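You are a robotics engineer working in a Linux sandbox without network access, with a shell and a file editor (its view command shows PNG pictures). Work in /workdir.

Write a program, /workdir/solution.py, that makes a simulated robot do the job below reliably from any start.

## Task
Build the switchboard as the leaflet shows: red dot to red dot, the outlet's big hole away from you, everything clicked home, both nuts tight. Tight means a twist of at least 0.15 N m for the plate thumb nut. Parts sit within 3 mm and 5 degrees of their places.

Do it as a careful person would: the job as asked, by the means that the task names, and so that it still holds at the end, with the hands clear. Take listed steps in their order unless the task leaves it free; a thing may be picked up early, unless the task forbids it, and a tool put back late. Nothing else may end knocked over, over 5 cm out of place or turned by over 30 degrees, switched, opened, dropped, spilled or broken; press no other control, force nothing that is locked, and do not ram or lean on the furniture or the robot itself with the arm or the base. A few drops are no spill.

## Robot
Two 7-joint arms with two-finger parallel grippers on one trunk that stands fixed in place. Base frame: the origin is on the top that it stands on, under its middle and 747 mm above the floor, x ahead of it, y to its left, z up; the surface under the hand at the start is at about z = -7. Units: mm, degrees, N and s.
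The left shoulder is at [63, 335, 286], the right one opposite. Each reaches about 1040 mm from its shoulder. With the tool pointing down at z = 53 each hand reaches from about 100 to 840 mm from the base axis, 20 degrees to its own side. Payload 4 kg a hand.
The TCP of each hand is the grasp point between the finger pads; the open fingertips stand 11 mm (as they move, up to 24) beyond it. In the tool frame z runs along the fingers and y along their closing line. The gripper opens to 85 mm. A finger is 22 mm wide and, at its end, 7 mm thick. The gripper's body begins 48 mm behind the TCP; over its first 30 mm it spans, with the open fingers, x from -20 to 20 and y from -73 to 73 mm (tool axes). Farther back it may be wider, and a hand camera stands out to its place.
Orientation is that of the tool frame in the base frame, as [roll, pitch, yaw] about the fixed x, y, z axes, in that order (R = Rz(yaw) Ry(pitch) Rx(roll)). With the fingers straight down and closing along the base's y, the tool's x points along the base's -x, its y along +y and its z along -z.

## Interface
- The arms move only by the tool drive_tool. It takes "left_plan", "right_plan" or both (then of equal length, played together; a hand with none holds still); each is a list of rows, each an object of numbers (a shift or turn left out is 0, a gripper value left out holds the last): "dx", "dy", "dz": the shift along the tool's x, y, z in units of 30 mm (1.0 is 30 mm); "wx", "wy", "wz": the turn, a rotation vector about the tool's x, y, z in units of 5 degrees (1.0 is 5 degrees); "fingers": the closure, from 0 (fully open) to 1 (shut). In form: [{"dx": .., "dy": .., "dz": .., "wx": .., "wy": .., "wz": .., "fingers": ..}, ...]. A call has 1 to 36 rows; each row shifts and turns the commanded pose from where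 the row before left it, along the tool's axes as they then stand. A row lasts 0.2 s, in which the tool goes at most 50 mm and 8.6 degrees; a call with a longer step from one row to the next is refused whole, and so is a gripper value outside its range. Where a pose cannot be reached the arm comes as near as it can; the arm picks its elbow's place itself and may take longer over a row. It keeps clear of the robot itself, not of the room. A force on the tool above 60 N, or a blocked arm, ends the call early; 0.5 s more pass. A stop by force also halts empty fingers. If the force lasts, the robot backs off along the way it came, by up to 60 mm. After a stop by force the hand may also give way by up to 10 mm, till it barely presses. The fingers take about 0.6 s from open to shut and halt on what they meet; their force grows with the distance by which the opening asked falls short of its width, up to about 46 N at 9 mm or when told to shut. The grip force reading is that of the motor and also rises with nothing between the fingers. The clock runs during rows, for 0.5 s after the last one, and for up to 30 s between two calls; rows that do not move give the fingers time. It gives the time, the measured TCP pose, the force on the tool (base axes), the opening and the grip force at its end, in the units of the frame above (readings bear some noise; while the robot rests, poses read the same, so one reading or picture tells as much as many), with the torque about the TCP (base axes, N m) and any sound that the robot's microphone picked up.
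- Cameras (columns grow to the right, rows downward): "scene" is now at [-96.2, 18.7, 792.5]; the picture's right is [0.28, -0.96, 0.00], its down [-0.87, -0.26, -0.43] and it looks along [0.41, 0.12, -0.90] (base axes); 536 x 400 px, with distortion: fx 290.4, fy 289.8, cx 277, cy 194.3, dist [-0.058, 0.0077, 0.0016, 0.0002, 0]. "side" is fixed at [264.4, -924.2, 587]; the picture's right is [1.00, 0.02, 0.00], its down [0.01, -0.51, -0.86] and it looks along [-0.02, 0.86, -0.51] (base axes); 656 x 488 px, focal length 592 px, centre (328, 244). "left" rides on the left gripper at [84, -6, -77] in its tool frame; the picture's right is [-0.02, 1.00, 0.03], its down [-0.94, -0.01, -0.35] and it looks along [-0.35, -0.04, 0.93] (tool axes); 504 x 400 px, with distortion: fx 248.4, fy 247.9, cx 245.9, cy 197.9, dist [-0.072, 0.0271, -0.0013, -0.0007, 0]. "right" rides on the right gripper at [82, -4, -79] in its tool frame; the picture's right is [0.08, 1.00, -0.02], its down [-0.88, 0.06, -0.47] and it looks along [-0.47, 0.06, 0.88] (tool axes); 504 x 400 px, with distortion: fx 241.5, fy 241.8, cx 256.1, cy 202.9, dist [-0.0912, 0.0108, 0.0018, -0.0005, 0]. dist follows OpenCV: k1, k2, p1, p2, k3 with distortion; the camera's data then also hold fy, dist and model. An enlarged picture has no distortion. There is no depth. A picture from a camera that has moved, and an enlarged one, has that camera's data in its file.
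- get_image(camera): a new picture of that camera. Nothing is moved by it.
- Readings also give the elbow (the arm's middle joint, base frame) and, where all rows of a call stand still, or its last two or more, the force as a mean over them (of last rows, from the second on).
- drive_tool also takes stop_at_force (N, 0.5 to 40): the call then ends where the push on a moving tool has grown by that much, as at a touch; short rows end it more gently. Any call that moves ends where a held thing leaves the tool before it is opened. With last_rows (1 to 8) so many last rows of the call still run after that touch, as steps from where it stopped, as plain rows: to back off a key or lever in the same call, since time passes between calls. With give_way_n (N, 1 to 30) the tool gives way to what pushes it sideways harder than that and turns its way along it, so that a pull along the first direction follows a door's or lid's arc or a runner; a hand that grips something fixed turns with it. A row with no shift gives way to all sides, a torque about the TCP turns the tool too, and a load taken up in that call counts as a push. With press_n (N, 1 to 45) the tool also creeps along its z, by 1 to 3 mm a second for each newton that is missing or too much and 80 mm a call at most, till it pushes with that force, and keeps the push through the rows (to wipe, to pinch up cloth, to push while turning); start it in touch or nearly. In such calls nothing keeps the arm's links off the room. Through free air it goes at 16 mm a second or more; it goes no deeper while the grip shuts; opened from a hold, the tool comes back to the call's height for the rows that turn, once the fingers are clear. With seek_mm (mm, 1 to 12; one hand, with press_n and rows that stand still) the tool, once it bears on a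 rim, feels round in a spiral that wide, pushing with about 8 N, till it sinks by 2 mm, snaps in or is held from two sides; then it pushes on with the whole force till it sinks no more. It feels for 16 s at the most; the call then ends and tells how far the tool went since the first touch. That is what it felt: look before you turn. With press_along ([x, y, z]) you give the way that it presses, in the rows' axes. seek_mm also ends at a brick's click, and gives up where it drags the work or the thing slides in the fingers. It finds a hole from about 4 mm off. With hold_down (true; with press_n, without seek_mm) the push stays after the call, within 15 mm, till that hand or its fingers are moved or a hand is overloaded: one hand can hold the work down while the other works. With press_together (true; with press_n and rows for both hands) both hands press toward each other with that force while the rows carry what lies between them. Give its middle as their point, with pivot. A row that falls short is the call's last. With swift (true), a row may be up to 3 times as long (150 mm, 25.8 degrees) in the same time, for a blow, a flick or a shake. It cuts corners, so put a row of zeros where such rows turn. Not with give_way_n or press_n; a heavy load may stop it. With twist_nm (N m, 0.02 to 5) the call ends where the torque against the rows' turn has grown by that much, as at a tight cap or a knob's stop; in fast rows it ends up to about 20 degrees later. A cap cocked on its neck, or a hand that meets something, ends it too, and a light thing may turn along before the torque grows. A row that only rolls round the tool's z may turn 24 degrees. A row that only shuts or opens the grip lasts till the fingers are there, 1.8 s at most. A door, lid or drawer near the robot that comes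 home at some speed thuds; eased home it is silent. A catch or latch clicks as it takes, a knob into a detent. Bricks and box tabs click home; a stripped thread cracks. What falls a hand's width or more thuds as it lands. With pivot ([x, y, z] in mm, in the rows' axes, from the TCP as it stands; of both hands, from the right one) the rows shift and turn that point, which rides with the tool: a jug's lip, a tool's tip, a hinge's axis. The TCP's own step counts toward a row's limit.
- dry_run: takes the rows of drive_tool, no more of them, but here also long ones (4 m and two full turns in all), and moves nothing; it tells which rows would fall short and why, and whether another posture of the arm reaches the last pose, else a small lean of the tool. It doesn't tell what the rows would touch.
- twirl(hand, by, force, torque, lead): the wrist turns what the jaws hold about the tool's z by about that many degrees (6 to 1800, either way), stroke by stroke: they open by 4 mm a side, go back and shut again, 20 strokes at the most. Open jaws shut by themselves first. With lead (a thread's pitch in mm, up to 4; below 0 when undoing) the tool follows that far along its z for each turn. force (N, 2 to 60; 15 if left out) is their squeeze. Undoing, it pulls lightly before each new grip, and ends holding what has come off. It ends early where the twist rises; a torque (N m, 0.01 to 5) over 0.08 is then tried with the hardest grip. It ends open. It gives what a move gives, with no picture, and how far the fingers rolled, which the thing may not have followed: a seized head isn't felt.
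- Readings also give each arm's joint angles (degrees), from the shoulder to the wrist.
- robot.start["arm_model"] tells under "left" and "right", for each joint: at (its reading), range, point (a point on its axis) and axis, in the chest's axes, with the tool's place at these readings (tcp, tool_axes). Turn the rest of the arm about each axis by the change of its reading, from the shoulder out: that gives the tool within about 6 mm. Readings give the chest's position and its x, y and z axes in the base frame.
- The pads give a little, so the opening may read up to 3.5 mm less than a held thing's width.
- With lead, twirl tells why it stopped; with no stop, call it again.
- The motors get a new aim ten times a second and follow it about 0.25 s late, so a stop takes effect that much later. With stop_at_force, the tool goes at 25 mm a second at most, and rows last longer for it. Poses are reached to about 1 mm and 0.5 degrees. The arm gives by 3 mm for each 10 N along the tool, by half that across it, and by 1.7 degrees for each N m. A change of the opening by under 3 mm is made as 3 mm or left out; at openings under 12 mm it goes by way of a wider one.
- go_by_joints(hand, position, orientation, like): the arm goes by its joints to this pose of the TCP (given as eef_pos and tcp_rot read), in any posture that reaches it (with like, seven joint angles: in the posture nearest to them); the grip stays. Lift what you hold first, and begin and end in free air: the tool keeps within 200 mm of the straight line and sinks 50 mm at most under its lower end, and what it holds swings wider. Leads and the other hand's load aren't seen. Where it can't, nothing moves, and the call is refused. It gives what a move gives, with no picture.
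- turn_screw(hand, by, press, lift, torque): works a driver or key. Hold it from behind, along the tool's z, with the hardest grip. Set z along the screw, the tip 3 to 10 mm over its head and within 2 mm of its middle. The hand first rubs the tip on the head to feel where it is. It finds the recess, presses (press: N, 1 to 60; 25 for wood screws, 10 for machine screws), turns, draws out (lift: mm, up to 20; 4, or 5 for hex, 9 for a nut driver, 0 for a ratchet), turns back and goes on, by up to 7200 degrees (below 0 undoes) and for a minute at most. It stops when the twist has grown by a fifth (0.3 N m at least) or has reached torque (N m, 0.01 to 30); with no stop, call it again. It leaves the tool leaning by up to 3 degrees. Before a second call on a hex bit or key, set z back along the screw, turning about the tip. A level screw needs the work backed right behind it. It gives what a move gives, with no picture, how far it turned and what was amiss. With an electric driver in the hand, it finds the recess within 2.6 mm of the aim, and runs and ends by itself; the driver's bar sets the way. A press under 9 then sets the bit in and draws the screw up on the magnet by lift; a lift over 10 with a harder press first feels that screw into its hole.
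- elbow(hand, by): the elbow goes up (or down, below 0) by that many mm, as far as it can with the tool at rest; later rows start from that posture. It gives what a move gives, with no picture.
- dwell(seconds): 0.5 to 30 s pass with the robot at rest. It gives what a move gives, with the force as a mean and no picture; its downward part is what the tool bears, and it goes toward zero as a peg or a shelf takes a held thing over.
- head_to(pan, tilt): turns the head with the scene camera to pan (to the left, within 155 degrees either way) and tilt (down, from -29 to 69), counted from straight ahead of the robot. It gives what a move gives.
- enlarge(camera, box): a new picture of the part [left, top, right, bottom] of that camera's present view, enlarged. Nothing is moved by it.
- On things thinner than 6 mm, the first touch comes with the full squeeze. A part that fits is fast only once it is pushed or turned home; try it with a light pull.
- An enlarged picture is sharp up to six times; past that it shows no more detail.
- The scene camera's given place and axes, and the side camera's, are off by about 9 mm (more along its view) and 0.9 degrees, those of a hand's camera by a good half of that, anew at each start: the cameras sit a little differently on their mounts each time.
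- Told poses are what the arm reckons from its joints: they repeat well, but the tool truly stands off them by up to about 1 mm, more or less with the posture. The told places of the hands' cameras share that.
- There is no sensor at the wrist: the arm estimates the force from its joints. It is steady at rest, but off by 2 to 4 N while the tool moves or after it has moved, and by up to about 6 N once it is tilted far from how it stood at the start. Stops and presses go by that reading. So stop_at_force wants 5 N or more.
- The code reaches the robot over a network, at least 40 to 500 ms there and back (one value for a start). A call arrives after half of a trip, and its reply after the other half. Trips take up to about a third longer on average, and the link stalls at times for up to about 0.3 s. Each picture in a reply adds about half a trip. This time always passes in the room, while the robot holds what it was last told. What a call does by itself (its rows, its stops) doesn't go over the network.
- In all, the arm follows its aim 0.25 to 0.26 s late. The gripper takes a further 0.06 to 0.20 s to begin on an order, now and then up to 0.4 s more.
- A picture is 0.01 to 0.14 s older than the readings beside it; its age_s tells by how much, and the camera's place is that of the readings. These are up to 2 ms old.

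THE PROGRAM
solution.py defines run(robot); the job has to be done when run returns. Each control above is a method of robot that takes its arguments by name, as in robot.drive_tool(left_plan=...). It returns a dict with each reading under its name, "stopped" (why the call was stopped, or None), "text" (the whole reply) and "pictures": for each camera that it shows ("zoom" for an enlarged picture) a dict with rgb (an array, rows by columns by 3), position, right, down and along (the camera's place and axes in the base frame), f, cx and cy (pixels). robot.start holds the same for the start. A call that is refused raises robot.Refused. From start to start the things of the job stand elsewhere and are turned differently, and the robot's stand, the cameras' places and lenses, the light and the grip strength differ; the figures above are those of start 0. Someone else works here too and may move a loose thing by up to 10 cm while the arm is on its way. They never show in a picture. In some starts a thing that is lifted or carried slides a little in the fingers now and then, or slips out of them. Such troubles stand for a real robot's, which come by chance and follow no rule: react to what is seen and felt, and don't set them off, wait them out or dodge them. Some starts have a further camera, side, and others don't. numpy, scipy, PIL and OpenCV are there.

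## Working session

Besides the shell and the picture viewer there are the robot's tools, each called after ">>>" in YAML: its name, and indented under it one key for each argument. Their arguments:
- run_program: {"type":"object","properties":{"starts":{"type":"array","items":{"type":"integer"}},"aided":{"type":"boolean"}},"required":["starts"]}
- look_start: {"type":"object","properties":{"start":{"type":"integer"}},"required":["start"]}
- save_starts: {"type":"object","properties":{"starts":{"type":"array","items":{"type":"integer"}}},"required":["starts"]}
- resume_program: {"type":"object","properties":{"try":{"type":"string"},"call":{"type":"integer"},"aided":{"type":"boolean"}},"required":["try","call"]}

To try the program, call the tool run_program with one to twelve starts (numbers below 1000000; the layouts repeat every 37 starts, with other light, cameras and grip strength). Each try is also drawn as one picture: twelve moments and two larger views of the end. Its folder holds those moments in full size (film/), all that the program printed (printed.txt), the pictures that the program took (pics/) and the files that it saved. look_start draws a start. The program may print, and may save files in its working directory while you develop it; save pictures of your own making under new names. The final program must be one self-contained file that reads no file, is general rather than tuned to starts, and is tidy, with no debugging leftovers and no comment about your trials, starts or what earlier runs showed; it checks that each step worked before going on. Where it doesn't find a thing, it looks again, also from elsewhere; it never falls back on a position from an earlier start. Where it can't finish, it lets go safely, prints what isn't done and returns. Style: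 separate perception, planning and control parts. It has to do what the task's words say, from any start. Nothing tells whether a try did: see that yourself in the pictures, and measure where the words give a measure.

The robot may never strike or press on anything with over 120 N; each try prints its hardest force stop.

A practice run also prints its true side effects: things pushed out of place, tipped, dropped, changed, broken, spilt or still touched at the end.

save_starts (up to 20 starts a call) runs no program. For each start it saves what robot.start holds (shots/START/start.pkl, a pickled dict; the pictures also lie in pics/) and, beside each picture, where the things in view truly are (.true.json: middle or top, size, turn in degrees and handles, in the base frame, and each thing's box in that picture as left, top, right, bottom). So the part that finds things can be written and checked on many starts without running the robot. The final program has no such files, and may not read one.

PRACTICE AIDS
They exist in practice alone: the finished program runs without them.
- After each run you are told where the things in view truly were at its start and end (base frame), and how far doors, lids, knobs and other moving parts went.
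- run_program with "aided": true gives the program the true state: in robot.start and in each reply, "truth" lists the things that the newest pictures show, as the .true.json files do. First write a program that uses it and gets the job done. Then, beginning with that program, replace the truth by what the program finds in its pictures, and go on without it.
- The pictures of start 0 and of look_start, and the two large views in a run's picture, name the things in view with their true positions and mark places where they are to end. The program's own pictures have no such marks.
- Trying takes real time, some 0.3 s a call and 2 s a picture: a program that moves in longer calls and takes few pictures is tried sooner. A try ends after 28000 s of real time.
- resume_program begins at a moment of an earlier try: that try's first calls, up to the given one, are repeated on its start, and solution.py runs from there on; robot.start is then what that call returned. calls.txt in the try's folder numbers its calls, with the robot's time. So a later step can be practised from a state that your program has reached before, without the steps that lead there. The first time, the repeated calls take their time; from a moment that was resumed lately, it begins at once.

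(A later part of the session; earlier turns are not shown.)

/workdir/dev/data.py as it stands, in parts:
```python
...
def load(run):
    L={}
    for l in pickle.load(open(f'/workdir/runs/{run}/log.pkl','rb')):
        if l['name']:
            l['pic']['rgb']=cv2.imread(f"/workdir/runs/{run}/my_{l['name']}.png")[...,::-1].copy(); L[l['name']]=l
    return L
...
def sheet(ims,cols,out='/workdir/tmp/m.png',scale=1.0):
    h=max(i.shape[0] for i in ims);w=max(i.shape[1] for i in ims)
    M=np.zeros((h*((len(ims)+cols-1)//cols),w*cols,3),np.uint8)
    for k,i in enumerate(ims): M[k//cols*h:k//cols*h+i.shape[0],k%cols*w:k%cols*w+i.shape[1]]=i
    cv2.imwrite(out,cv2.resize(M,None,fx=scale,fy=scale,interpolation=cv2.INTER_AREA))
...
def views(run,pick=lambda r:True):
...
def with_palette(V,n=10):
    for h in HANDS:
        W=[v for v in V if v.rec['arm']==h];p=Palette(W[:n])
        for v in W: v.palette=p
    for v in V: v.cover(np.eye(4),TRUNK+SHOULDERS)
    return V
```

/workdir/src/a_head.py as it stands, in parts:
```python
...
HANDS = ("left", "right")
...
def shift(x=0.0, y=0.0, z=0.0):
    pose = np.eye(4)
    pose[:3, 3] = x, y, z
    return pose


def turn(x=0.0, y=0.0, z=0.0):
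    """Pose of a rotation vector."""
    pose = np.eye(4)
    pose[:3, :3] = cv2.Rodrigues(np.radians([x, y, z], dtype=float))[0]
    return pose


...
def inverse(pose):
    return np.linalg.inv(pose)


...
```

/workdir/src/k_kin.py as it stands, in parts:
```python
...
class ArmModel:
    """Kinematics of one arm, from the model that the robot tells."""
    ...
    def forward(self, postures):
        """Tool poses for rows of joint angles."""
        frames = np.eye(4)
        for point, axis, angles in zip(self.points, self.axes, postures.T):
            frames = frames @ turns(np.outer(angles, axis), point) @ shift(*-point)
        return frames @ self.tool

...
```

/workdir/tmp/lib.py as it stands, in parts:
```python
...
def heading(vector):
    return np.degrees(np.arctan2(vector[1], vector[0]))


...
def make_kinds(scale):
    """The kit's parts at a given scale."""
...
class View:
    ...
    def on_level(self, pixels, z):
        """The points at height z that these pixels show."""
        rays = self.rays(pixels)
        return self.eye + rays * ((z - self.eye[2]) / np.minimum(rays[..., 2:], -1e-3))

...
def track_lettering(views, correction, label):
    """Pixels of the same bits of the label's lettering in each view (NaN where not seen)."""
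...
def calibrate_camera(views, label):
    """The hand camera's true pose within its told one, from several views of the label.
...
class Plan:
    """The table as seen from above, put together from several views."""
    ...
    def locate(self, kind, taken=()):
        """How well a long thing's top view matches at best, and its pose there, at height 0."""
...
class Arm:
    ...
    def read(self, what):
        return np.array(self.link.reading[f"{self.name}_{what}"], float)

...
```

>>> run_program:
  starts: [0,2,3,4,6,8,9,14]
  aided: true

```text
start 0: the program did not end by itself; ended at 345 s after 181 calls; force stops 0; side effects: none; picture: runs/017_start0/film.png
truly, at the start (base frame, mm): module grid middle [398.0, 291.0, 7.0], turned -84.0 degrees; face plate middle [507.0, -232.0, 3.0], turned -86.0 degrees; fuse module middle [347.0, -274.0, 5.0], turned -163.0 degrees; indicator module middle [8.0, 158.0, 5.0], turned 34.0 degrees; outlet module middle [194.0, 594.0, 8.0], turned 123.0 degrees; switch module middle [258.0, 395.0, 5.0], turned 170.0 degrees; switch module middle [295.0, 465.0, 5.0], turned 169.0 degrees; switch module middle [164.0, 242.0, 5.0], turned -48.0 degrees; switch module middle [121.0, 524.0, 5.0], turned 70.0 degrees; switch module middle [418.0, -401.0, 5.0], turned 13.0 degrees; bell push module middle [345.0, -388.0, 5.0], turned 84.0 degrees; fan regulator module middle [280.0, -197.0, 14.0], turned 50.0 degrees; fuse carrier middle [194.0, -285.0, 0.0], turned 66.0 degrees; regulator cap middle [269.0, -283.0, 1.0], turned 23.0 degrees; plate thumb nut middle [211.0, 310.0, 1.0], turned 32.0 degrees; plate thumb nut middle [125.0, -137.0, 1.0], turned -67.0 degrees
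truly, at the end (base frame, mm): module grid middle [398.0, 291.0, 7.0], turned -84.0 degrees; face plate middle [507.0, -232.0, 3.0], turned -86.0 degrees; fuse module middle [347.0, -274.0, 5.0], turned -163.0 degrees; indicator module middle [8.0, 158.0, 5.0], turned 34.0 degrees; outlet module middle [194.0, 594.0, 8.0], turned 123.0 degrees; switch module middle [258.0, 395.0, 5.0], turned 170.0 degrees; switch module middle [295.0, 465.0, 5.0], turned 169.0 degrees; switch module middle [164.0, 242.0, 5.0], turned -48.0 degrees; switch module middle [121.0, 524.0, 5.0], turned 70.0 degrees; switch module middle [418.0, -401.0, 5.0], turned 13.0 degrees; bell push module middle [345.0, -388.0, 5.0], turned 84.0 degrees; fan regulator module middle [280.0, -197.0, 14.0], turned 50.0 degrees; fuse carrier middle [194.0, -285.0, 0.0], turned 66.0 degrees; regulator cap middle [269.0, -283.0, 1.0], turned 23.0 degrees; plate thumb nut middle [211.0, 310.0, 1.0], turned 32.0 degrees; plate thumb nut middle [125.0, -137.0, 1.0], turned -67.0 degrees

start 2: the program ran to its end; ended at 588 s after 324 calls; force stops 0; side effects: none; picture: runs/017_start2/film.png
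truly, at the start (base frame, mm): module grid middle [416.0, -18.0, 3.0], turned -108.0 degrees; face plate middle [443.0, 481.0, 6.0], turned 102.0 degrees; fuse module middle [254.0, -238.0, 3.0], turned -31.0 degrees; indicator module middle [401.0, 795.0, 3.0], turned 76.0 degrees; outlet module middle [135.0, 509.0, 7.0], turned -88.0 degrees; switch module middle [298.0, -114.0, 3.0], turned 161.0 degrees; switch module middle [332.0, 544.0, 3.0], turned -25.0 degrees; switch module middle [180.0, 378.0, 3.0], turned -159.0 degrees; switch module middle [119.0, 639.0, 3.0], turned 153.0 degrees; switch module middle [288.0, 631.0, 3.0], turned 157.0 degrees; bell push module middle [307.0, -33.0, 3.0], turned 52.0 degrees; fan regulator module middle [124.0, 24.0, 13.0], turned -141.0 degrees; fuse carrier middle [140.0, -239.0, -1.0], turned -108.0 degrees; regulator cap middle [170.0, 149.0, 0.0], turned 102.0 degrees; plate thumb nut middle [202.0, -56.0, 0.0], turned -73.0 degrees; plate thumb nut middle [133.0, 284.0, 0.0], turned -40.0 degrees
truly, at the end (base frame, mm): module grid middle [416.0, -18.0, 3.0], turned -108.0 degrees; face plate middle [443.0, 481.0, 6.0], turned 102.0 degrees; fuse module middle [254.0, -238.0, 3.0], turned -31.0 degrees; indicator module middle [401.0, 795.0, 3.0], turned 76.0 degrees; outlet module middle [135.0, 509.0, 7.0], turned -88.0 degrees; switch module middle [298.0, -114.0, 3.0], turned 161.0 degrees; switch module middle [332.0, 544.0, 3.0], turned -25.0 degrees; switch module middle [180.0, 378.0, 3.0], turned -159.0 degrees; switch module middle [119.0, 639.0, 3.0], turned 153.0 degrees; switch module middle [288.0, 631.0, 3.0], turned 157.0 degrees; bell push module middle [307.0, -33.0, 3.0], turned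 52.0 degrees; fan regulator module middle [124.0, 24.0, 13.0], turned -141.0 degrees; fuse carrier middle [140.0, -239.0, -1.0], turned -108.0 degrees; regulator cap middle [170.0, 149.0, 0.0], turned 102.0 degrees; plate thumb nut middle [202.0, -56.0, 0.0], turned -73.0 degrees; plate thumb nut middle [133.0, 284.0, 0.0], turned -40.0 degrees
no hand finds a view of the place [800.  206.    4.5]
18 blobs 38.292200054

start 3: the program ran to its end; ended at 547 s after 357 calls; force stops 0; side effects: none; picture: runs/017_start3/film.png
truly, at the start (base frame, mm): module grid middle [440.0, 345.0, 9.0], turned -95.0 degrees; face plate middle [400.0, -112.0, 7.0], turned 86.0 degrees; fuse module middle [268.0, -120.0, 7.0], turned -86.0 degrees; indicator module middle [520.0, 391.0, 7.0], turned -64.0 degrees; outlet module middle [150.0, -281.0, 11.0], turned -134.0 degrees; switch module middle [170.0, 138.0, 7.0], turned -105.0 degrees; switch module middle [265.0, 491.0, 7.0], turned 138.0 degrees; switch module middle [311.0, 614.0, 7.0], turned -115.0 degrees; switch module middle [290.0, 427.0, 7.0], turned 101.0 degrees; switch module middle [159.0, 410.0, 7.0], turned 73.0 degrees; bell push module middle [386.0, -344.0, 7.0], turned 147.0 degrees; fan regulator module middle [158.0, 550.0, 17.0], turned 166.0 degrees; fuse carrier middle [106.0, 186.0, 3.0], turned 23.0 degrees; regulator cap middle [144.0, -137.0, 4.0], turned -77.0 degrees; plate thumb nut middle [95.0, 44.0, 4.0], turned -167.0 degrees; plate thumb nut middle [269.0, -258.0, 4.0], turned 138.0 degrees
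truly, at the end (base frame, mm): module grid middle [440.0, 345.0, 9.0], turned -95.0 degrees; face plate middle [400.0, -112.0, 7.0], turned 86.0 degrees; fuse module middle [268.0, -120.0, 7.0], turned -86.0 degrees; indicator module middle [520.0, 391.0, 7.0], turned -64.0 degrees; outlet module middle [150.0, -281.0, 11.0], turned -134.0 degrees; switch module middle [170.0, 138.0, 7.0], turned -105.0 degrees; switch module middle [265.0, 491.0, 7.0], turned 138.0 degrees; switch module middle [311.0, 614.0, 7.0], turned -115.0 degrees; switch module middle [290.0, 427.0, 7.0], turned 101.0 degrees; switch module middle [159.0, 410.0, 7.0], turned 73.0 degrees; bell push module middle [386.0, -344.0, 7.0], turned 147.0 degrees; fan regulator module middle [158.0, 550.0, 17.0], turned 166.0 degrees; fuse carrier middle [106.0, 186.0, 3.0], turned 23.0 degrees; regulator cap middle [144.0, -137.0, 4.0], turned -77.0 degrees; plate thumb nut middle [95.0, 44.0, 4.0], turned -167.0 degrees; plate thumb nut middle [269.0, -258.0, 4.0], turned 138.0 degrees
the right camera couldn't be calibrated
18 blobs 42.561283742

start 4: the program did not end by itself; ended at 338 s after 177 calls; force stops 0; side effects: none; picture: runs/017_start4/film.png
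truly, at the start (base frame, mm): module grid middle [476.0, 125.0, 6.0], turned 83.0 degrees; face plate middle [518.0, -555.0, 6.0], turned 99.0 degrees; fuse module middle [329.0, -499.0, 8.0], turned 10.0 degrees; indicator module middle [364.0, 52.0, 8.0], turned -95.0 degrees; outlet module middle [126.0, -24.0, 11.0], turned 104.0 degrees; switch module middle [78.0, 116.0, 8.0], turned -125.0 degrees; switch module middle [196.0, 124.0, 8.0], turned -1.0 degrees; switch module middle [126.0, 187.0, 8.0], turned -168.0 degrees; switch module middle [282.0, -580.0, 8.0], turned -123.0 degrees; switch module middle [411.0, -177.0, 8.0], turned -3.0 degrees; bell push module middle [362.0, 190.0, 8.0], turned 29.0 degrees; fan regulator module middle [196.0, -501.0, 17.0], turned -10.0 degrees; fuse carrier middle [228.0, -576.0, 3.0], turned 17.0 degrees; regulator cap middle [318.0, -624.0, 4.0], turned -1.0 degrees; plate thumb nut middle [184.0, -262.0, 4.0], turned -87.0 degrees; plate thumb nut middle [187.0, -165.0, 4.0], turned -117.0 degrees
truly, at the end (base frame, mm): module grid middle [476.0, 125.0, 6.0], turned 83.0 degrees; face plate middle [518.0, -555.0, 6.0], turned 99.0 degrees; fuse module middle [329.0, -499.0, 8.0], turned 10.0 degrees; indicator module middle [364.0, 52.0, 8.0], turned -95.0 degrees; outlet module middle [126.0, -24.0, 11.0], turned 104.0 degrees; switch module middle [78.0, 116.0, 8.0], turned -125.0 degrees; switch module middle [196.0, 124.0, 8.0], turned -1.0 degrees; switch module middle [126.0, 187.0, 8.0], turned -168.0 degrees; switch module middle [282.0, -580.0, 8.0], turned -123.0 degrees; switch module middle [411.0, -177.0, 8.0], turned -3.0 degrees; bell push module middle [362.0, 190.0, 8.0], turned 29.0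 degrees; fan regulator module middle [196.0, -501.0, 17.0], turned -10.0 degrees; fuse carrier middle [228.0, -576.0, 3.0], turned 17.0 degrees; regulator cap middle [318.0, -624.0, 4.0], turned -1.0 degrees; plate thumb nut middle [184.0, -262.0, 4.0], turned -87.0 degrees; plate thumb nut middle [187.0, -165.0, 4.0], turned -117.0 degrees

start 6: the program did not end by itself; ended at 343 s after 165 calls; force stops 0; side effects: none; picture: runs/017_start6/film.png
truly, at the start (base frame, mm): module grid middle [447.0, 230.0, 6.0], turned -87.0 degrees; face plate middle [440.0, -206.0, 6.0], turned -109.0 degrees; fuse module middle [480.0, -445.0, 4.0], turned 175.0 degrees; indicator module middle [563.0, -182.0, 4.0], turned -167.0 degrees; outlet module middle [126.0, 412.0, 8.0], turned -47.0 degrees; switch module middle [100.0, -179.0, 4.0], turned 71.0 degrees; switch module middle [216.0, 356.0, 4.0], turned 14.0 degrees; switch module middle [188.0, -464.0, 4.0], turned -39.0 degrees; switch module middle [290.0, 515.0, 4.0], turned -69.0 degrees; switch module middle [183.0, 454.0, 4.0], turned -127.0 degrees; bell push module middle [145.0, 136.0, 4.0], turned 85.0 degrees; fan regulator module middle [168.0, -44.0, 14.0], turned 101.0 degrees; fuse carrier middle [182.0, -237.0, 0.0], turned 150.0 degrees; regulator cap middle [159.0, 268.0, 0.0], turned 88.0 degrees; plate thumb nut middle [325.0, 327.0, 0.0], turned 2.0 degrees; plate thumb nut middle [220.0, -326.0, 0.0], turned 145.0 degrees
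truly, at the end (base frame, mm): module grid middle [447.0, 230.0, 6.0], turned -87.0 degrees; face plate middle [440.0, -206.0, 6.0], turned -109.0 degrees; fuse module middle [480.0, -445.0, 4.0], turned 175.0 degrees; indicator module middle [563.0, -182.0, 4.0], turned -167.0 degrees; outlet module middle [126.0, 412.0, 8.0], turned -47.0 degrees; switch module middle [100.0, -179.0, 4.0], turned 71.0 degrees; switch module middle [216.0, 356.0, 4.0], turned 14.0 degrees; switch module middle [188.0, -464.0, 4.0], turned -39.0 degrees; switch module middle [290.0, 515.0, 4.0], turned -69.0 degrees; switch module middle [183.0, 454.0, 4.0], turned -127.0 degrees; bell push module middle [145.0, 136.0, 4.0], turned 85.0 degrees; fan regulator module middle [168.0, -44.0, 14.0], turned 101.0 degrees; fuse carrier middle [182.0, -237.0, 0.0], turned 150.0 degrees; regulator cap middle [159.0, 268.0, 0.0], turned 88.0 degrees; plate thumb nut middle [325.0, 327.0, 0.0], turned 2.0 degrees; plate thumb nut middle [220.0, -326.0, 0.0], turned 145.0 degrees

start 8: the program ran to its end; ended at 582 s after 325 calls; force stops 0; side effects: none; picture: runs/017_start8/film.png
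truly, at the start (base frame, mm): module grid middle [480.0, 34.0, 6.0], turned 104.0 degrees; face plate middle [513.0, -456.0, 6.0], turned 106.0 degrees; fuse module middle [375.0, -555.0, 4.0], turned 120.0 degrees; indicator module middle [363.0, -727.0, 4.0], turned 86.0 degrees; outlet module middle [235.0, -225.0, 7.0], turned 179.0 degrees; switch module middle [226.0, 22.0, 4.0], turned 71.0 degrees; switch module middle [196.0, -328.0, 4.0], turned -24.0 degrees; switch module middle [24.0, 143.0, 4.0], turned 33.0 degrees; switch module middle [363.0, 21.0, 4.0], turned 114.0 degrees; switch module middle [220.0, 226.0, 4.0], turned 14.0 degrees; bell push module middle [281.0, 95.0, 4.0], turned 169.0 degrees; fan regulator module middle [93.0, -9.0, 13.0], turned 10.0 degrees; fuse carrier middle [567.0, -395.0, -1.0], turned 160.0 degrees; regulator cap middle [371.0, -485.0, 0.0], turned 42.0 degrees; plate thumb nut middle [123.0, -391.0, 0.0], turned -44.0 degrees; plate thumb nut middle [143.0, -233.0, 0.0], turned 133.0 degrees
truly, at the end (base frame, mm): module grid middle [480.0, 34.0, 6.0], turned 104.0 degrees; face plate middle [513.0, -456.0, 6.0], turned 106.0 degrees; fuse module middle [375.0, -555.0, 4.0], turned 120.0 degrees; indicator module middle [363.0, -727.0, 4.0], turned 86.0 degrees; outlet module middle [235.0, -225.0, 7.0], turned 179.0 degrees; switch module middle [226.0, 22.0, 4.0], turned 71.0 degrees; switch module middle [196.0, -328.0, 4.0], turned -24.0 degrees; switch module middle [24.0, 143.0, 4.0], turned 33.0 degrees; switch module middle [363.0, 21.0, 4.0], turned 114.0 degrees; switch module middle [220.0, 226.0, 4.0], turned 14.0 degrees; bell push module middle [281.0, 95.0, 4.0], turned 169.0 degrees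; fan regulator module middle [93.0, -9.0, 13.0], turned 10.0 degrees; fuse carrier middle [567.0, -395.0, -1.0], turned 160.0 degrees; regulator cap middle [371.0, -485.0, 0.0], turned 42.0 degrees; plate thumb nut middle [123.0, -391.0, 0.0], turned -44.0 degrees; plate thumb nut middle [143.0, -233.0, 0.0], turned 133.0 degrees
18 blobs 39.061038315

start 9: the program ran to its end; ended at 660 s after 317 calls; force stops 0; side effects: none; picture: runs/017_start9/film.png
truly, at the start (base frame, mm): module grid middle [449.0, 275.0, 7.0], turned -95.0 degrees; face plate middle [492.0, -286.0, -3.0], turned 90.0 degrees; fuse module middle [196.0, 37.0, 4.0], turned 154.0 degrees; indicator module middle [100.0, 19.0, 4.0], turned -52.0 degrees; outlet module middle [303.0, 323.0, 7.0], turned 37.0 degrees; switch module middle [180.0, -385.0, 4.0], turned -137.0 degrees; switch module middle [217.0, 227.0, 4.0], turned 106.0 degrees; switch module middle [393.0, 359.0, 4.0], turned 24.0 degrees; switch module middle [373.0, 598.0, 4.0], turned -9.0 degrees; switch module middle [58.0, -148.0, 4.0], turned 120.0 degrees; bell push module middle [198.0, 438.0, 4.0], turned 104.0 degrees; fan regulator module middle [250.0, -151.0, 12.0], turned 123.0 degrees; fuse carrier middle [452.0, 32.0, 0.0], turned -117.0 degrees; regulator cap middle [300.0, 497.0, 0.0], turned -59.0 degrees; plate thumb nut middle [146.0, -89.0, 0.0], turned 160.0 degrees; plate thumb nut middle [139.0, 197.0, 0.0], turned 84.0 degrees
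truly, at the end (base frame, mm): module grid middle [449.0, 275.0, 7.0], turned -95.0 degrees; face plate middle [492.0, -286.0, -3.0], turned 90.0 degrees; fuse module middle [196.0, 37.0, 4.0], turned 154.0 degrees; indicator module middle [100.0, 19.0, 4.0], turned -52.0 degrees; outlet module middle [303.0, 323.0, 7.0], turned 37.0 degrees; switch module middle [180.0, -385.0, 4.0], turned -137.0 degrees; switch module middle [217.0, 227.0, 4.0], turned 106.0 degrees; switch module middle [393.0, 359.0, 4.0], turned 24.0 degrees; switch module middle [373.0, 598.0, 4.0], turned -9.0 degrees; switch module middle [58.0, -148.0, 4.0], turned 120.0 degrees; bell push module middle [198.0, 438.0, 4.0], turned 104.0 degrees; fan regulator module middle [250.0, -151.0, 12.0], turned 123.0 degrees; fuse carrier middle [452.0, 32.0, 0.0], turned -117.0 degrees; regulator cap middle [300.0, 497.0, 0.0], turned -59.0 degrees; plate thumb nut middle [146.0, -89.0, 0.0], turned 160.0 degrees; plate thumb nut middle [139.0, 197.0, 0.0], turned 84.0 degrees
no hand finds a view of the place [768.  -12.    3.9]
18 blobs 39.202457557

start 14: the program ran to its end; ended at 646 s after 361 calls; force stops 0; side effects: none; picture: runs/017_start14/film.png
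truly, at the start (base frame, mm): module grid middle [456.0, 214.0, 1.0], turned 90.0 degrees; face plate middle [403.0, -176.0, 7.0], turned 84.0 degrees; fuse module middle [25.0, -443.0, 8.0], turned -37.0 degrees; indicator module middle [276.0, -422.0, 8.0], turned 27.0 degrees; outlet module middle [21.0, 170.0, 12.0], turned -48.0 degrees; switch module middle [249.0, 226.0, 8.0], turned 64.0 degrees; switch module middle [106.0, 25.0, 8.0], turned -16.0 degrees; switch module middle [215.0, -289.0, 8.0], turned 138.0 degrees; switch module middle [95.0, 472.0, 8.0], turned -24.0 degrees; switch module middle [166.0, 372.0, 8.0], turned -109.0 degrees; bell push module middle [404.0, 461.0, 8.0], turned 47.0 degrees; fan regulator module middle [1.0, -188.0, 17.0], turned 60.0 degrees; fuse carrier middle [209.0, -440.0, 4.0], turned -79.0 degrees; regulator cap middle [131.0, 258.0, 5.0], turned -73.0 degrees; plate thumb nut middle [48.0, -63.0, 5.0], turned 160.0 degrees; plate thumb nut middle [248.0, -529.0, 5.0], turned -151.0 degrees
truly, at the end (base frame, mm): module grid middle [456.0, 214.0, 1.0], turned 90.0 degrees; face plate middle [403.0, -176.0, 7.0], turned 84.0 degrees; fuse module middle [25.0, -443.0, 8.0], turned -37.0 degrees; indicator module middle [276.0, -422.0, 8.0], turned 27.0 degrees; outlet module middle [21.0, 170.0, 12.0], turned -48.0 degrees; switch module middle [249.0, 226.0, 8.0], turned 64.0 degrees; switch module middle [106.0, 25.0, 8.0], turned -16.0 degrees; switch module middle [215.0, -289.0, 8.0], turned 138.0 degrees; switch module middle [95.0, 472.0, 8.0], turned -24.0 degrees; switch module middle [166.0, 372.0, 8.0], turned -109.0 degrees; bell push module middle [404.0, 461.0, 8.0], turned 47.0 degrees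; fan regulator module middle [1.0, -188.0, 17.0], turned 60.0 degrees; fuse carrier middle [209.0, -440.0, 4.0], turned -79.0 degrees; regulator cap middle [131.0, 258.0, 5.0], turned -73.0 degrees; plate thumb nut middle [48.0, -63.0, 5.0], turned 160.0 degrees; plate thumb nut middle [248.0, -529.0, 5.0], turned -151.0 degrees
no hand finds a view of the place [750.  100.    9.1]
no hand finds a view of the place [744.  136.    9.1]
18 blobs 41.861520534
```

```bash
cd /workdir; cat runs/017_start{0,4,6}/printed.txt | tail; for s in 0 4 6; do tail -2 runs/017_start$s/out.txt; tail -2 runs/017_start$s/calls.txt | cut -c1-200; done; grep -h "calib\|box" runs/017_start*/out.txt; grep -c NOFOLLOW runs/017_start*/out.txt
```

```text
[340 c178]  mv right 26 [ -66.  -259.8  200.7] err [-0.8 -0.9 -1.1] 0.2 [  76    9  -61  129   -2   66 -175] [  24  -22  -88  131  -22   75 -134]
[344 c181]  mv right 12 [   0.1 -192.8  133.3] err [-0.4  0.1  1. ] 0.4 [ 67  21 -36 133   1  52 -90] [ 96  17   0 134 -10  53 -73]
180 340.7 s dry_run
181 344.4 s drive_tool
[329 c171]  mv right 11 [ 359.  -693.2   92.3] err [-0.3  0.7 -0.1] 0.1 [-43  43  20  87 -22  64 -84] [-55  42   0  86  -7  61 -96]
[333 c174]  mv right 10 [ 298.9 -557.3  234.9] err [-0.3 -0.3  0.4] 0.3 [-29  26  21  92  -7  87 -97] [ -44   26    0   92    0   86 -106]
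176 334.1 s dry_run
177 337.7 s drive_tool
[334 c160] blob [ 654.  -110.     5.3] 10.0
[338 c162]  mv right 14 [ 219.9 -374.5  169.1] err [-0.9  0.1  0.7] 0.2 [  27    6   34  134    4   56 -108] [  -3    6    0  133    7   56 -115]
164 339.6 s dry_run
165 343.1 s drive_tool
[79 c48] box 0.5957866 [276.  66.   0.]
[152 c81] calib left 767 [ 4.3 -4.5  6.7] [ 0.6  0.3 -0.4] 5.90228507761549 0.2638209465407337
[226 c118] calib right 815 [  3.3   1.1 -11. ] [ 0.4  0.  -0.5] 4.5688131334005195 0.659187532393566
[78 c48] box 0.6186069 [236. -18.   0.]
[158 c88] calib left 762 [3.6 2.1 4.5] [-0.5 -0.  -0.1] 8.555181462597092 0.37079588604782526
[254 c128] calib right 842 [ 2.3  1.  -2.7] [-0.5 -0.1  0.5] 9.599531546390908 0.3589354383424548
[72 c48] box 0.6598244 [300. 266.   0.]
[137 c82] calib left 683 [ 1.5 -1.3 -2.1] [-0.5 -0.5  0.2] 4.405576552241455 0.2879811810829901
[205 c118] calib right 742 [  0.9  -1.6 -11.1] [ 0.6  0.2 -0.7] 4.678882880872638 0.3013811486551433
[69 c48] box 0.5232314 [292. 170.   0.]
[130 c82] calib left 687 [ 1.6 -0.4 -2.3] [-0.8 -0.2 -0.3] 8.572760572918876 0.32711831805267494
[202 c120] calib right 580 [2.  5.  2.6] [-0.2  0.2  0.4] 9.447986288672446 1.2473074613726456
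[226 c135] calib right 580 [1.  4.5 2.7] [-0.2  0.4  0.3] 9.084882507329624 1.3412802525023786
[249 c153] calib right 580 [0.7 4.9 2.7] [-0.2  0.4  0.4] 9.009183760538338 1.3341351938294028
[77 c48] box 0.53637767 [ 320. -210.    0.]
[151 c84] calib left 865 [0.3 1.7 4.4] [-0.4 -0.  -0.4] 8.346139284669972 0.455138262005904
[231 c122] calib right 798 [-2.6 -0.6  9.3] [ 0.2 -0.1  0.6] 8.575725905582892 0.5858464173729726
[93 c48] box 0.4865365 [304.  22.   0.]
[163 c82] calib left 835 [1.4 0.5 1. ] [-0.2 -0.5  0.3] 5.69047026219304 0.41264081607035774
[250 c120] calib right 891 [6.2 2.2 8.2] [-0.2 -0.1  0.3] 4.911468882083253 0.4122646331679114
[75 c48] box 0.46629345 [ 332. -230.    0.]
[153 c83] calib left 816 [  0.4  -4.4 -11. ] [-0.1  0.3 -0.3] 4.667399342939644 0.1369694866785807
[229 c120] calib right 814 [-2.7 -0.5  0.6] [ 0.1 -0.3 -0.5] 4.400462322849016 0.26440718304253424
[89 c48] box 0.5259867 [280.  66.   0.]
[165 c81] calib left 785 [ 0.2 -4.   0.1] [ 0.1 -0.2  0. ] 4.070493502516479 0.20245478646862472
[244 c118] calib right 808 [ 1.3 -0.6 -8.8] [0.1 0.3 0. ] 3.716879739305232 0.3968313096582102
runs/017_start0/out.txt:1
runs/017_start14/out.txt:49
runs/017_start2/out.txt:0
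runs/017_start3/out.txt:1
runs/017_start4/out.txt:1
runs/017_start6/out.txt:0
runs/017_start8/out.txt:0
runs/017_start9/out.txt:0
```

```bash
cd /workdir && (dmesg 2>/dev/null | grep -i -E "oom|killed" | tail -5); cat /sys/fs/cgroup/memory.events /sys/fs/cgroup/memory.peak 2>/dev/null; free -m; grep -h NOFOLLOW runs/017_start*/out.txt | cut -c1-220 | awk 'NR<8 || NR>48'; grep -B3 -A3 NOFOLLOW runs/017_start14/out.txt | grep mv | head; grep mv runs/017_start2/out.txt | sed -n '28,60p'
```

```text
               total        used        free      shared  buff/cache   available
Mem:            3984         332        3583          13         290        3652
Swap:              0           0           0
[217 c112]  NOFOLLOW right 11 [295.2 263.5 210.6] row 5, 6 (row 5: the arm would meet the other arm; short by 32.0 mm and 4.0 degrees; another posture of the arm reaches the last pose)
[97 c55]  NOFOLLOW left 24 [ 29.1 142.6 204. ] row 16, 17, 18, 19, 20, 21, 22, 23, 24 (row 16: joint 6 at its end (1 is at the shoulder); short by 9.0 mm and 2.0 degrees; another posture of the arm reaches the last pose)
[97 c56]  NOFOLLOW left 16 [ 29.1 142.6 204. ] row 1, 2, 3, 4, 5, 6, 7, 8, 9, 10, 11, 12, 13, 14, 15, 16 (row 1: joint 6 at its end (1 is at the shoulder); short by 130.0 mm and 0.0 degrees; another posture of the arm re
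[97 c57]  NOFOLLOW left 31 [ 29.1 142.6 204. ] row 1, 2, 3, 4, 5, 6, 7, 8, 9, 10, 11, 12, 13, 14, 15, 16, 17, 18, 19 (row 1: joint 6 at its end (1 is at the shoulder); short by 169.0 mm and 0.0 degrees; another posture o
[97 c58]  NOFOLLOW left 26 [ 29.1 142.6 204. ] row 1, 2, 3, 4, 5, 6, 7, 8, 9, 10, 11, 12, 13, 14, 15, 16, 17, 18, 19, 20, 21, 22, 23, 24, 25, 26 (row 1: joint 6 at its end (1 is at the shoulder); short by 241.0 mm and 0.
[200 c103]  NOFOLLOW right 30 [161.1 151.7  77.4] row 11, 12, 13, 14, 15, 16, 17, 18, 19 (row 11: the arm would meet the other arm; short by 10.0 mm and 14.0 degrees; another posture of the arm reaches the last pose)
[440 c222]  NOFOLLOW right 20 [ -28.8 -167.3  123.2] row 12, 13, 14, 15, 16 (row 12: joint 6 at its end (1 is at the shoulder); short by 10.0 mm and 3.0 degrees; another posture of the arm reaches the last pose)
[576 c329]  NOFOLLOW left 39 [-44.  201.3 165.7] row 3, 4, 5, 6, 7, 8, 9, 10, 11, 12, 13, 14, 15, 16, 17, 18, 19, 20, 21, 22, 23 (row 3: joint 6 at its end (1 is at the shoulder); short by 35.0 mm and 6.0 degrees; anothe
[576 c330]  NOFOLLOW left 35 [-44.  201.3 165.7] row 1, 2, 3, 4, 5, 6, 7, 8, 9, 10, 11, 12, 13, 14, 15, 16, 17, 18, 19, 20, 21 (row 1: joint 6 at its end (1 is at the shoulder); short by 64.0 mm and 2.0 degrees; another 
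[174 c102]  NOFOLLOW right 15 [264.7 297.  251.8] row 7, 8, 9, 10, 11, 12, 13 (row 7: the arm would meet the other arm; short by 4.0 mm and 2.0 degrees; another posture of the arm reaches the last pose)
[121 c66]  NOFOLLOW left 17 [ 122.1 -121.5  197.7] row 4, 5, 6, 7, 8, 9, 10, 11, 15 (row 4: the arm would meet the other arm; short by 19.0 mm and 6.0 degrees; another posture of the arm reaches the last pose)
[91 c50]  mv left 30 [129.3  35.  240.9] err [-1.   1.4  0.1] 0.2 [  37   10  -66  118   33   64 -176] [ -12  -22  -88  120   -4   54 -129]
[97 c53]  mv left 26 [246.2 -82.5 158.6] err [-0.3 -0.6 -0.5] 0.4 [ 45  60 -64  72  49 102 -10] [72 44  0 74 10 84 20]
[103 c60]  mv left 14 [245.7  81.4 185.1] err [ 0.4 -0.   0.6] 0.2 [ -7  50 -72 103  18  74 -28] [ 34  27   0 105 -19  74  17]
[112 c64]  mv left 33 [ 30.4 143.4 204.4] err [1.3 0.8 0.4] 0.2 [ 67  19 -78 129  33  74 -11] [132   4   0 131  21  64   9]
[125 c68]  mv left 50 [312.6 243.9 129.5] err [-0.5 -1.1  0.6] 0.2 [ -11   27   -8  120  -20   56 -153] [  -4   26    0  120  -23   57 -148]
[182 c94]  mv right 43 [198.9 -54.5 272. ] err [ 1.7 -0.1  1. ] 0.1 [  0  16 -52 106 -10  72  63] [ 42  10   0 107 -21  76  77]
[189 c97]  mv right 30 [210.   -0.3 128.8] err [-0.2  0.6 -0.4] 0.1 [ 30  30  -8 118 -40  50 -85] [ 36  30   0 118 -44  53 -81]
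[200 c101]  mv right 42 [ 24.7 147.2 204.7] err [-0.7  0.5 -0. ] 0.2 [ 81  44 -52  84  53  90  62] [110  33   0  85  26  72  84]
[208 c105]  mv right 34 [161.2 153.   77.5] err [0.1 1.3 0.1] 0.1 [ 71  59 -14  59   9  89 -72] [ 77  58   0  60   0  88 -65]
[212 c108]  mv right 13 [260.  133.9 247.9] err [0.2 0.9 0.3] 0.3 [  77   32    3   74   13   78 -117] [  75   32    0   74   15   78 -119]
[96 c59]  mv left 12 [176.3 426.4 105.8] err [-0.5  0.7  0.5] 0.1 [-73  25 -13 135  -8  47   8] [-61  24   0 135 -14  48  16]
[106 c63]  mv left 41 [158.7 179.8 165.7] err [-0.5  1.   0.1] 0.2 [ 24  55 -79 118  34  94  96] [ 71  25   0 119   8  72 147]
[111 c66]  mv left 17 [394.4 336.4 223.2] err [-0.7  1.8  0.6] 0.2 [-32  40 -64  94  32  92  88] [  6  24   0  95   7  81 118]
[116 c69]  mv left 17 [200.3 501.6 172.9] err [-1.  -1.3 -0.2] 0.2 [-111   36  -58  116    7   68   96] [-71  23   0 117 -15  71 128]
[122 c72]  mv left 27 [260.6 282.7  82.5] err [ 0.6  0.5 -0.4] 0.2 [  35   31    1  128   18   48 -129] [  35   31    0  128   19   48 -130]
[126 c75]  mv left 15 [243.5 231.4 232.2] err [0.5 0.7 0.2] 0.4 [ 54  -1 -19 134  32  65 -93] [ 75  -2   0 135  32  66 -95]
[131 c78]  mv left 20 [380.9 423.7 156.4] err [ 0.9  0.5 -0.7] 0.4 [ -2  29  19 103  -7  68 -91] [ -15   28    0  102    0   68 -100]
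[137 c81]  mv left 23 [115.7 484.2 124.7] err [ 0.5  0.4 -0.1] 0.1 [ -56   31   55  134  -32   66 -114] [ -96   22    0  132  -16   54 -142]
[142 c84]  mv left 15 [ 60.8 709.9 330.2] err [ 0.9 -0.2  0.2] 0.1 [-52  11  46  92  -8  79 -80] [-90   9   0  91   0  78 -90]
[153 c87]  mv right 43 [287.9 132.8 234. ] err [-0.4 -1.4 -0.5] 0.1 [ 23  22 -50 112  41  25   8] [ 12  27 -67 113  55  32  -4]
[160 c90]  mv right 28 [258.1  12.9 160.7] err [-1.1 -1.  -0. ] 0.3 [ 21  19 -27 123 -25  28 -91] [ 43  16   0 124 -40  33 -76]
[164 c93]  mv right 15 [301.9 250.3 200.5] err [-2.1 -1.4 -0.3] 0.3 [ 40  52 -35  57   1  71 -50] [ 54  47   0  58 -26  75 -34]
[171 c96]  mv right 29 [127.4 114.6 139.4] err [ 1.2  0.2 -0.5] 0.4 [ 67  43 -50 101  60  75  47] [ 99  32   0 102  32  54  69]
[175 c99]  mv right 15 [221.8 166.3 100.8] err [ 1.6 -0.2 -0.1] 0.5 [ 59  66 -37  48  27 100  27] [71 61  0 49  0 96 42]
[182 c102]  mv right 32 [209.4 253.4  79.8] err [0.4 1.  0.4] 0.3 [  83   59   10   52   -2   78 -167] [  91   62   33   52  -22   79 -157]
[186 c105]  mv right 13 [161.4 136.4 231. ] err [-0.5 -0.   0. ] 0.1 [  65   31  -11   80   -2   74 -106] [  72   30    0   80   -8   74 -101]
[191 c108]  mv right 17 [380.1 170.5 223.7] err [-0.2 -0.2  0.4] 0.1 [  49   47    8   53  -27   87 -167] [  60   51   37   53  -47   95 -158]
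[197 c111]  mv right 24 [ 83.9 134.8 197.4] err [0.  0.4 0.1] 0.4 [  97   35   -9   85   32   76 -106] [ 104   34    0   86   27   73 -102]
[202 c114]  mv right 19 [ 71.1 185.8 189.9] err [-0.   0.7  0.3] 0.4 [ 76  35 -36  90  43  63  -5] [99 29  0 92 22 54 12]
[205 c117]  mv right 14 [193.9 227.  210.9] err [0.6 0.6 0.4] 0.1 [ 48  41 -37  75  10  61 -16] [ 68  35   0  77 -17  62   4]
[214 c120]  mv right 9 [260.1  76.8 255.3] err [-0.5 -0.3  0. ] 0.2 [ 41  32 -32  78  10  81 -14] [60 28  0 79 -4 80  0]
[218 c123]  mv right 13 [373.1 -24.6 220.2] err [-0.5 -0.2  0.6] 0.1 [ 16  32 -21  87  -9  73 -35] [ 30  30   0  87 -20  76 -25]
[225 c126]  mv right 29 [  57.7 -708.5  328.8] err [-2.2  1.4 -1.2] 0.4 [-55  11  43  92  -7  79 -80] [-90   9   0  91   0  78 -90]
[229 c128]  mv left 15 [364.9 448.3 332.1] err [ 0.4  0.6 -0.9] 0.3 [ -12  -10    7  113    2   59 -118] [ -20   -9    0  113    0   59 -116]
[234 c131]  mv left 19 [372.8 316.  171.7] err [ 0.2  0.7 -1.3] 0.2 [ 10  22 -14 113  26  64 -79] [ 21  21   0 113  21  62 -73]
[246 c134]  mv left 24 [ 59.7 709.6 329.9] err [-0.2 -0.5 -0.1] 0.2 [-59  10  38  92  -6  79 -82] [-90   9   0  91   0  78 -90]
[252 c136]  mv right 25 [ 390.2 -142.4  237.7] err [ 1.5 -1.5 -3.1] 0.3 [  17   22    6   98  -24   75 -152] [  12   21    0   97  -22   75 -154]
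[255 c139]  mv right 12 [ 540.4 -172.5  146.2] err [ 0.1 -0.3 -0.5] 0.4 [  12   46   -1   68   -6   81 -108] [  13   46    0   68   -7   80 -107]
[262 c142]  mv right 27 [  61.3 -710.4  333.1] err [ 1.4 -0.5  3.1] 0.6 [-61  10  34  92  -5  79 -83] [-90   9   0  91   0  78 -90]
[270 c144]  mv left 33 [420.7 178.  237.6] err [ 0.6  0.9 -1.6] 0.1 [-12  15 -30 106  -6  56  23] [ 12  13   0 106 -16  58  32]
[273 c147]  mv left 13 [453.6 293.8 141. ] err [-0.3 -0.3 -0.8] 0.3 [-19  33 -12 101 -16  59  -5] [-10  31   0 102 -23  61   0]
[276 c150]  mv left 8 [450.3 348.  235.9] err [-0.1 -0.5 -0.1] 0.2 [ -8  20  -9  96   5  70 -10] [-1 19  0 96  1 69 -7]
[280 c153]  mv left 13 [436.4 418.6 137.8] err [-0.   0.1 -0.4] 0.2 [-20  37   2  92 -11  73 -38] [-21  37   0  92 -10  72 -39]
```

```bash
cd /workdir && export OMP_NUM_THREADS=1 OPENBLAS_NUM_THREADS=1 && cat > dev/t14.py <<'E'
from data import *
import lib
s,h=int(sys.argv[1]),sys.argv[2]
V=views(f'017_start{s}',lambda r:r['arm']==h and 'calibrate' in r['tag'])
S=with_palette(views(f'017_start{s}',lambda r:'sweep' in r['tag']),9);sc,B=Plan(S,-5).locate(make_kinds(1.04)['box'])
lab=B.copy();lab[:3,3]=V[0].rec['args'][0]
C,z,e=calibrate_camera(V,lab);print(C[:3,3],z,e)
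lab[2,3]=z;T=track_lettering(V,C,lab)
P=np.array([v.on_level(t,z) for v,t in zip(V,T)]);D=(P-np.nanmedian(P,0))[...,:2]
for v,d in zip(V,D): print(v.id,v.rec['tool'][:3,3].round(),round(heading(v.rec['tool'][:3,0])),np.isfinite(d[:,0]).sum(),np.nanmean(d,0),np.nanstd(d,0))
sheet([v.rgb[...,::-1] for v in V],6,scale=0.45)
E
python3 dev/t14.py 3 right 2>&1 | grep -v -i warn
```

```text
  for v,d in zip(V,D): print(v.id,v.rec['tool'][:3,3].round(),round(heading(v.rec['tool'][:3,0])),np.isfinite(d[:,0]).sum(),np.nanmean(d,0),np.nanstd(d,0))
  var = nanvar(a, axis=axis, dtype=dtype, out=out, ddof=ddof,
[0.65 4.89 2.72] 9.009183760538338 1.3341351938294028
88 [259. 136. 265.] 110 8 [-0.11  0.66] [0.01 0.04]
91 [264.  82. 157.] -65 8 [0.26 1.6 ] [0.02 0.21]
95 [140. 182. 136.] -169 8 [ 0.04 -0.44] [0.02 0.05]
98 [310. 314. 197.] 16 0 [nan nan] [nan nan]
101 [249. 264.  73.] 57 8 [-0.43  0.72] [0.06 0.13]
105 [265. 296. 252.] 133 8 [ 0.   -0.62] [0.   0.05]
108 [354. 206. 114.] -155 8 [-0.34  0.31] [0.04 0.07]
111 [114. 198. 223.] -94 8 [-0.17 -0.54] [0.05 0.03]
114 [243. 154. 272.] 170 8 [-0.25  0.01] [0.01 0.02]
117 [236. 135. 229.] -3 8 [ 0.47 -1.05] [0.09 0.1 ]
120 [204. 242. 114.] -46 8 [0.13 1.12] [0.   0.07]
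123 [196. 152. 101.] 85 8 [ 1.12 -0.45] [0.09 0.04]
126 [262. 235. 166.] 24 8 [-0.5  -0.29] [0.11 0.02]
129 [339. 311. 264.] -67 8 [-1.2   0.78] [0.07 0.06]
132 [320.  67. 187.] 27 0 [nan nan] [nan nan]
135 [369. 271. 122.] 149 8 [0.15 0.54] [0.04 0.03]
138 [242. 222. 208.] 101 8 [-0.47  0.07] [0.03 0.06]
141 [247. 226.  78.] 160 8 [ 0.05 -0.06] [0.04 0.01]
144 [230. 113. 171.] -147 8 [ 0.13 -0.62] [0.07 0.03]
147 [217. 266. 105.] -112 8 [-0.33 -0.28] [0.03 0.03]
150 [240. 232. 110.] 80 8 [0.57 0.52] [0.03 0.04]
153 [355. 166. 230.] 34 0 [nan nan] [nan nan]
```

View /workdir/tmp/m.png

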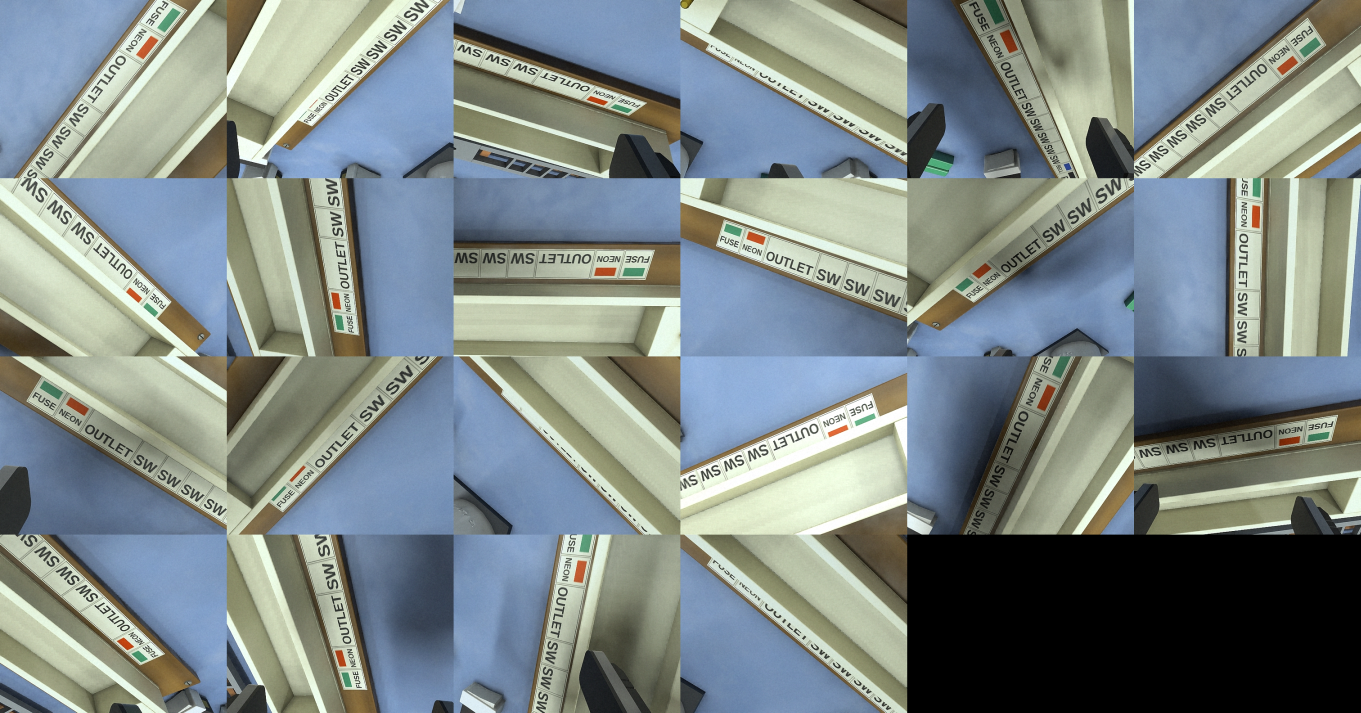

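```bash
cd /workdir && export OMP_NUM_THREADS=1 OPENBLAS_NUM_THREADS=1 && cat > dev/t15.py <<'E'
from data import *
import re,os,warnings;warnings.simplefilter('ignore')
if not os.path.exists('tmp/tr.pkl'):
  D={}
  for s in (0,2,3,4,6,8,9,14):
    S=with_palette(views(f'017_start{s}',lambda r:'sweep' in r['tag']),9);sc,B=Plan(S,-5).locate(make_kinds(1.04)['box'])
    J={int(m[1])+1:np.array(m[2].split(),float) for m in re.finditer(r'c(\d+)\]  mv.*?err \[.*?\] \S+ \[(.*?)\]',open(f'runs/017_start{s}/out.txt').read())}
    st=pickle.load(open(f'runs/017_start{s}/start.pkl','rb'))
    for h in HANDS:
        V=views(f'017_start{s}',lambda r:r['arm']==h and 'calibrate' in r['tag'])
        lab=B.copy();lab[:3,3]=V[0].rec['args'][0]
        C,z,e=calibrate_camera(V,lab);lab[2,3]=z;T=track_lettering(V,C,lab)
        D[s,h]=dict(told=np.array([v.told for v in V]),flat=np.array([(t-v.centre)/v.focal for v,t in zip(V,T)]),q=np.array([J[v.id] for v in V]),z=z,m=ArmModel(st['arm_model'][h],shift(*st['chest position'])),C=C)
  pickle.dump(D,open('tmp/tr.pkl','wb'))
D=pickle.load(open('tmp/tr.pkl','rb'))
for k,d in D.items():
    m=d['m'];F0=inverse(m.forward(d['q']));out=''
    for mode in ('none','joint','focal','both'):
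        def res(x):
            dq=x[7:14]*(mode in('joint','both'));f=x[14]*(mode in('focal','both'))
            P=m.forward(d['q']+dq)@F0@d['told']@shift(*x[:3])@turn(*x[3:6])
            r=np.concatenate([d['flat']*(1+f/100),np.ones_like(d['flat'][...,:1])],-1)@P[:,:3,:3].transpose(0,2,1)
            p=P[:,None,:3,3]+r*(x[6]-P[:,None,2:3,3])/r[...,2:]
            return np.concatenate([np.nan_to_num(p-np.nanmean(p,0))[...,:2].ravel(),x[:6]*[.03,.03,.03,.3,.3,.3],x[7:14]*1,x[14:]*.1])
        x=least_squares(res,np.r_[np.zeros(6),d['z'],np.zeros(8)]).x;e=res(x)[:-14]
        out+=f' {mode} {np.sqrt(np.mean(e[e!=0]**2)):.2f}'
        if mode=='none': x0=x
        if mode=='joint': out+=f' {x[8:13]} d{x[:3]-x0[:3]} z {x[6]:.1f}'
    print(k,out,round(x[14],2))
E
python3 dev/t15.py
```

```text
(0, 'left')  none 0.12 joint 0.08 [-0.    0.01  0.04  0.01 -0.05] d[-0.31 -0.05 -0.2 ] z 5.7 focal 0.12 both 0.08 -0.11
(0, 'right')  none 0.31 joint 0.07 [-0.05  0.01 -0.03  0.08  0.07] d[-1.2  -0.77 -0.59] z 5.4 focal 0.30 both 0.07 0.06
(2, 'left')  none 0.13 joint 0.10 [ 0.02 -0.   -0.03 -0.02  0.05] d[-0.32  0.24 -0.2 ] z 4.9 focal 0.13 both 0.10 -0.29
(2, 'right')  none 0.17 joint 0.06 [ 0.   -0.12 -0.04 -0.02  0.04] d[-0.37  0.38 -0.55] z 5.3 focal 0.16 both 0.06 -0.15
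(3, 'left')  none 0.16 joint 0.11 [ 0.01 -0.04 -0.07  0.02  0.04] d[-0.35 -0.16  0.21] z 8.2 focal 0.16 both 0.11 -0.2
(3, 'right')  none 0.58 joint 0.14 [-0.03 -0.09  0.01  0.2  -0.07] d[-0.37 -0.19  0.59] z 8.6 focal 0.58 both 0.14 0.0
(4, 'left')  none 0.17 joint 0.08 [-0.06  0.04 -0.02 -0.03  0.03] d[0.35 0.34 0.06] z 9.0 focal 0.15 both 0.07 0.28
(4, 'right')  none 0.27 joint 0.07 [-0.03  0.03 -0.15 -0.03  0.13] d[-1.21  0.43 -0.58] z 9.4 focal 0.26 both 0.06 0.42
(6, 'left')  none 0.17 joint 0.11 [ 0.06  0.05  0.01 -0.02 -0.03] d[-0.18  0.11  0.06] z 5.3 focal 0.17 both 0.11 -0.31
(6, 'right')  none 0.23 joint 0.09 [-0.05  0.06  0.06 -0.04  0.03] d[ 0.67  0.18 -0.72] z 5.5 focal 0.22 both 0.08 -0.41
(8, 'left')  none 0.06 joint 0.04 [ 0.    0.04 -0.03 -0.    0.01] d[-0.39 -0.08 -0.07] z 4.6 focal 0.06 both 0.04 0.32
(8, 'right')  none 0.13 joint 0.06 [ 0.09  0.03 -0.07 -0.03  0.08] d[-0.13  0.17 -0.32] z 5.0 focal 0.13 both 0.06 0.08
(9, 'left')  none 0.10 joint 0.09 [ 0.02 -0.02  0.    0.02  0.01] d[ 0.18 -0.04 -0.13] z 4.2 focal 0.09 both 0.09 -0.02
(9, 'right')  none 0.17 joint 0.14 [-0.03  0.01 -0.04  0.    0.04] d[ 0.12 -0.04 -0.25] z 4.2 focal 0.17 both 0.14 -0.17
(14, 'left')  none 0.18 joint 0.10 [-0.16 -0.08  0.07 -0.05  0.01] d[0.68 0.06 0.11] z 9.7 focal 0.18 both 0.10 -0.15
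(14, 'right')  none 0.17 joint 0.06 [ 0.08  0.08 -0.11  0.05  0.02] d[-0.29 -0.17 -0.17] z 9.0 focal 0.17 both 0.06 0.08
```

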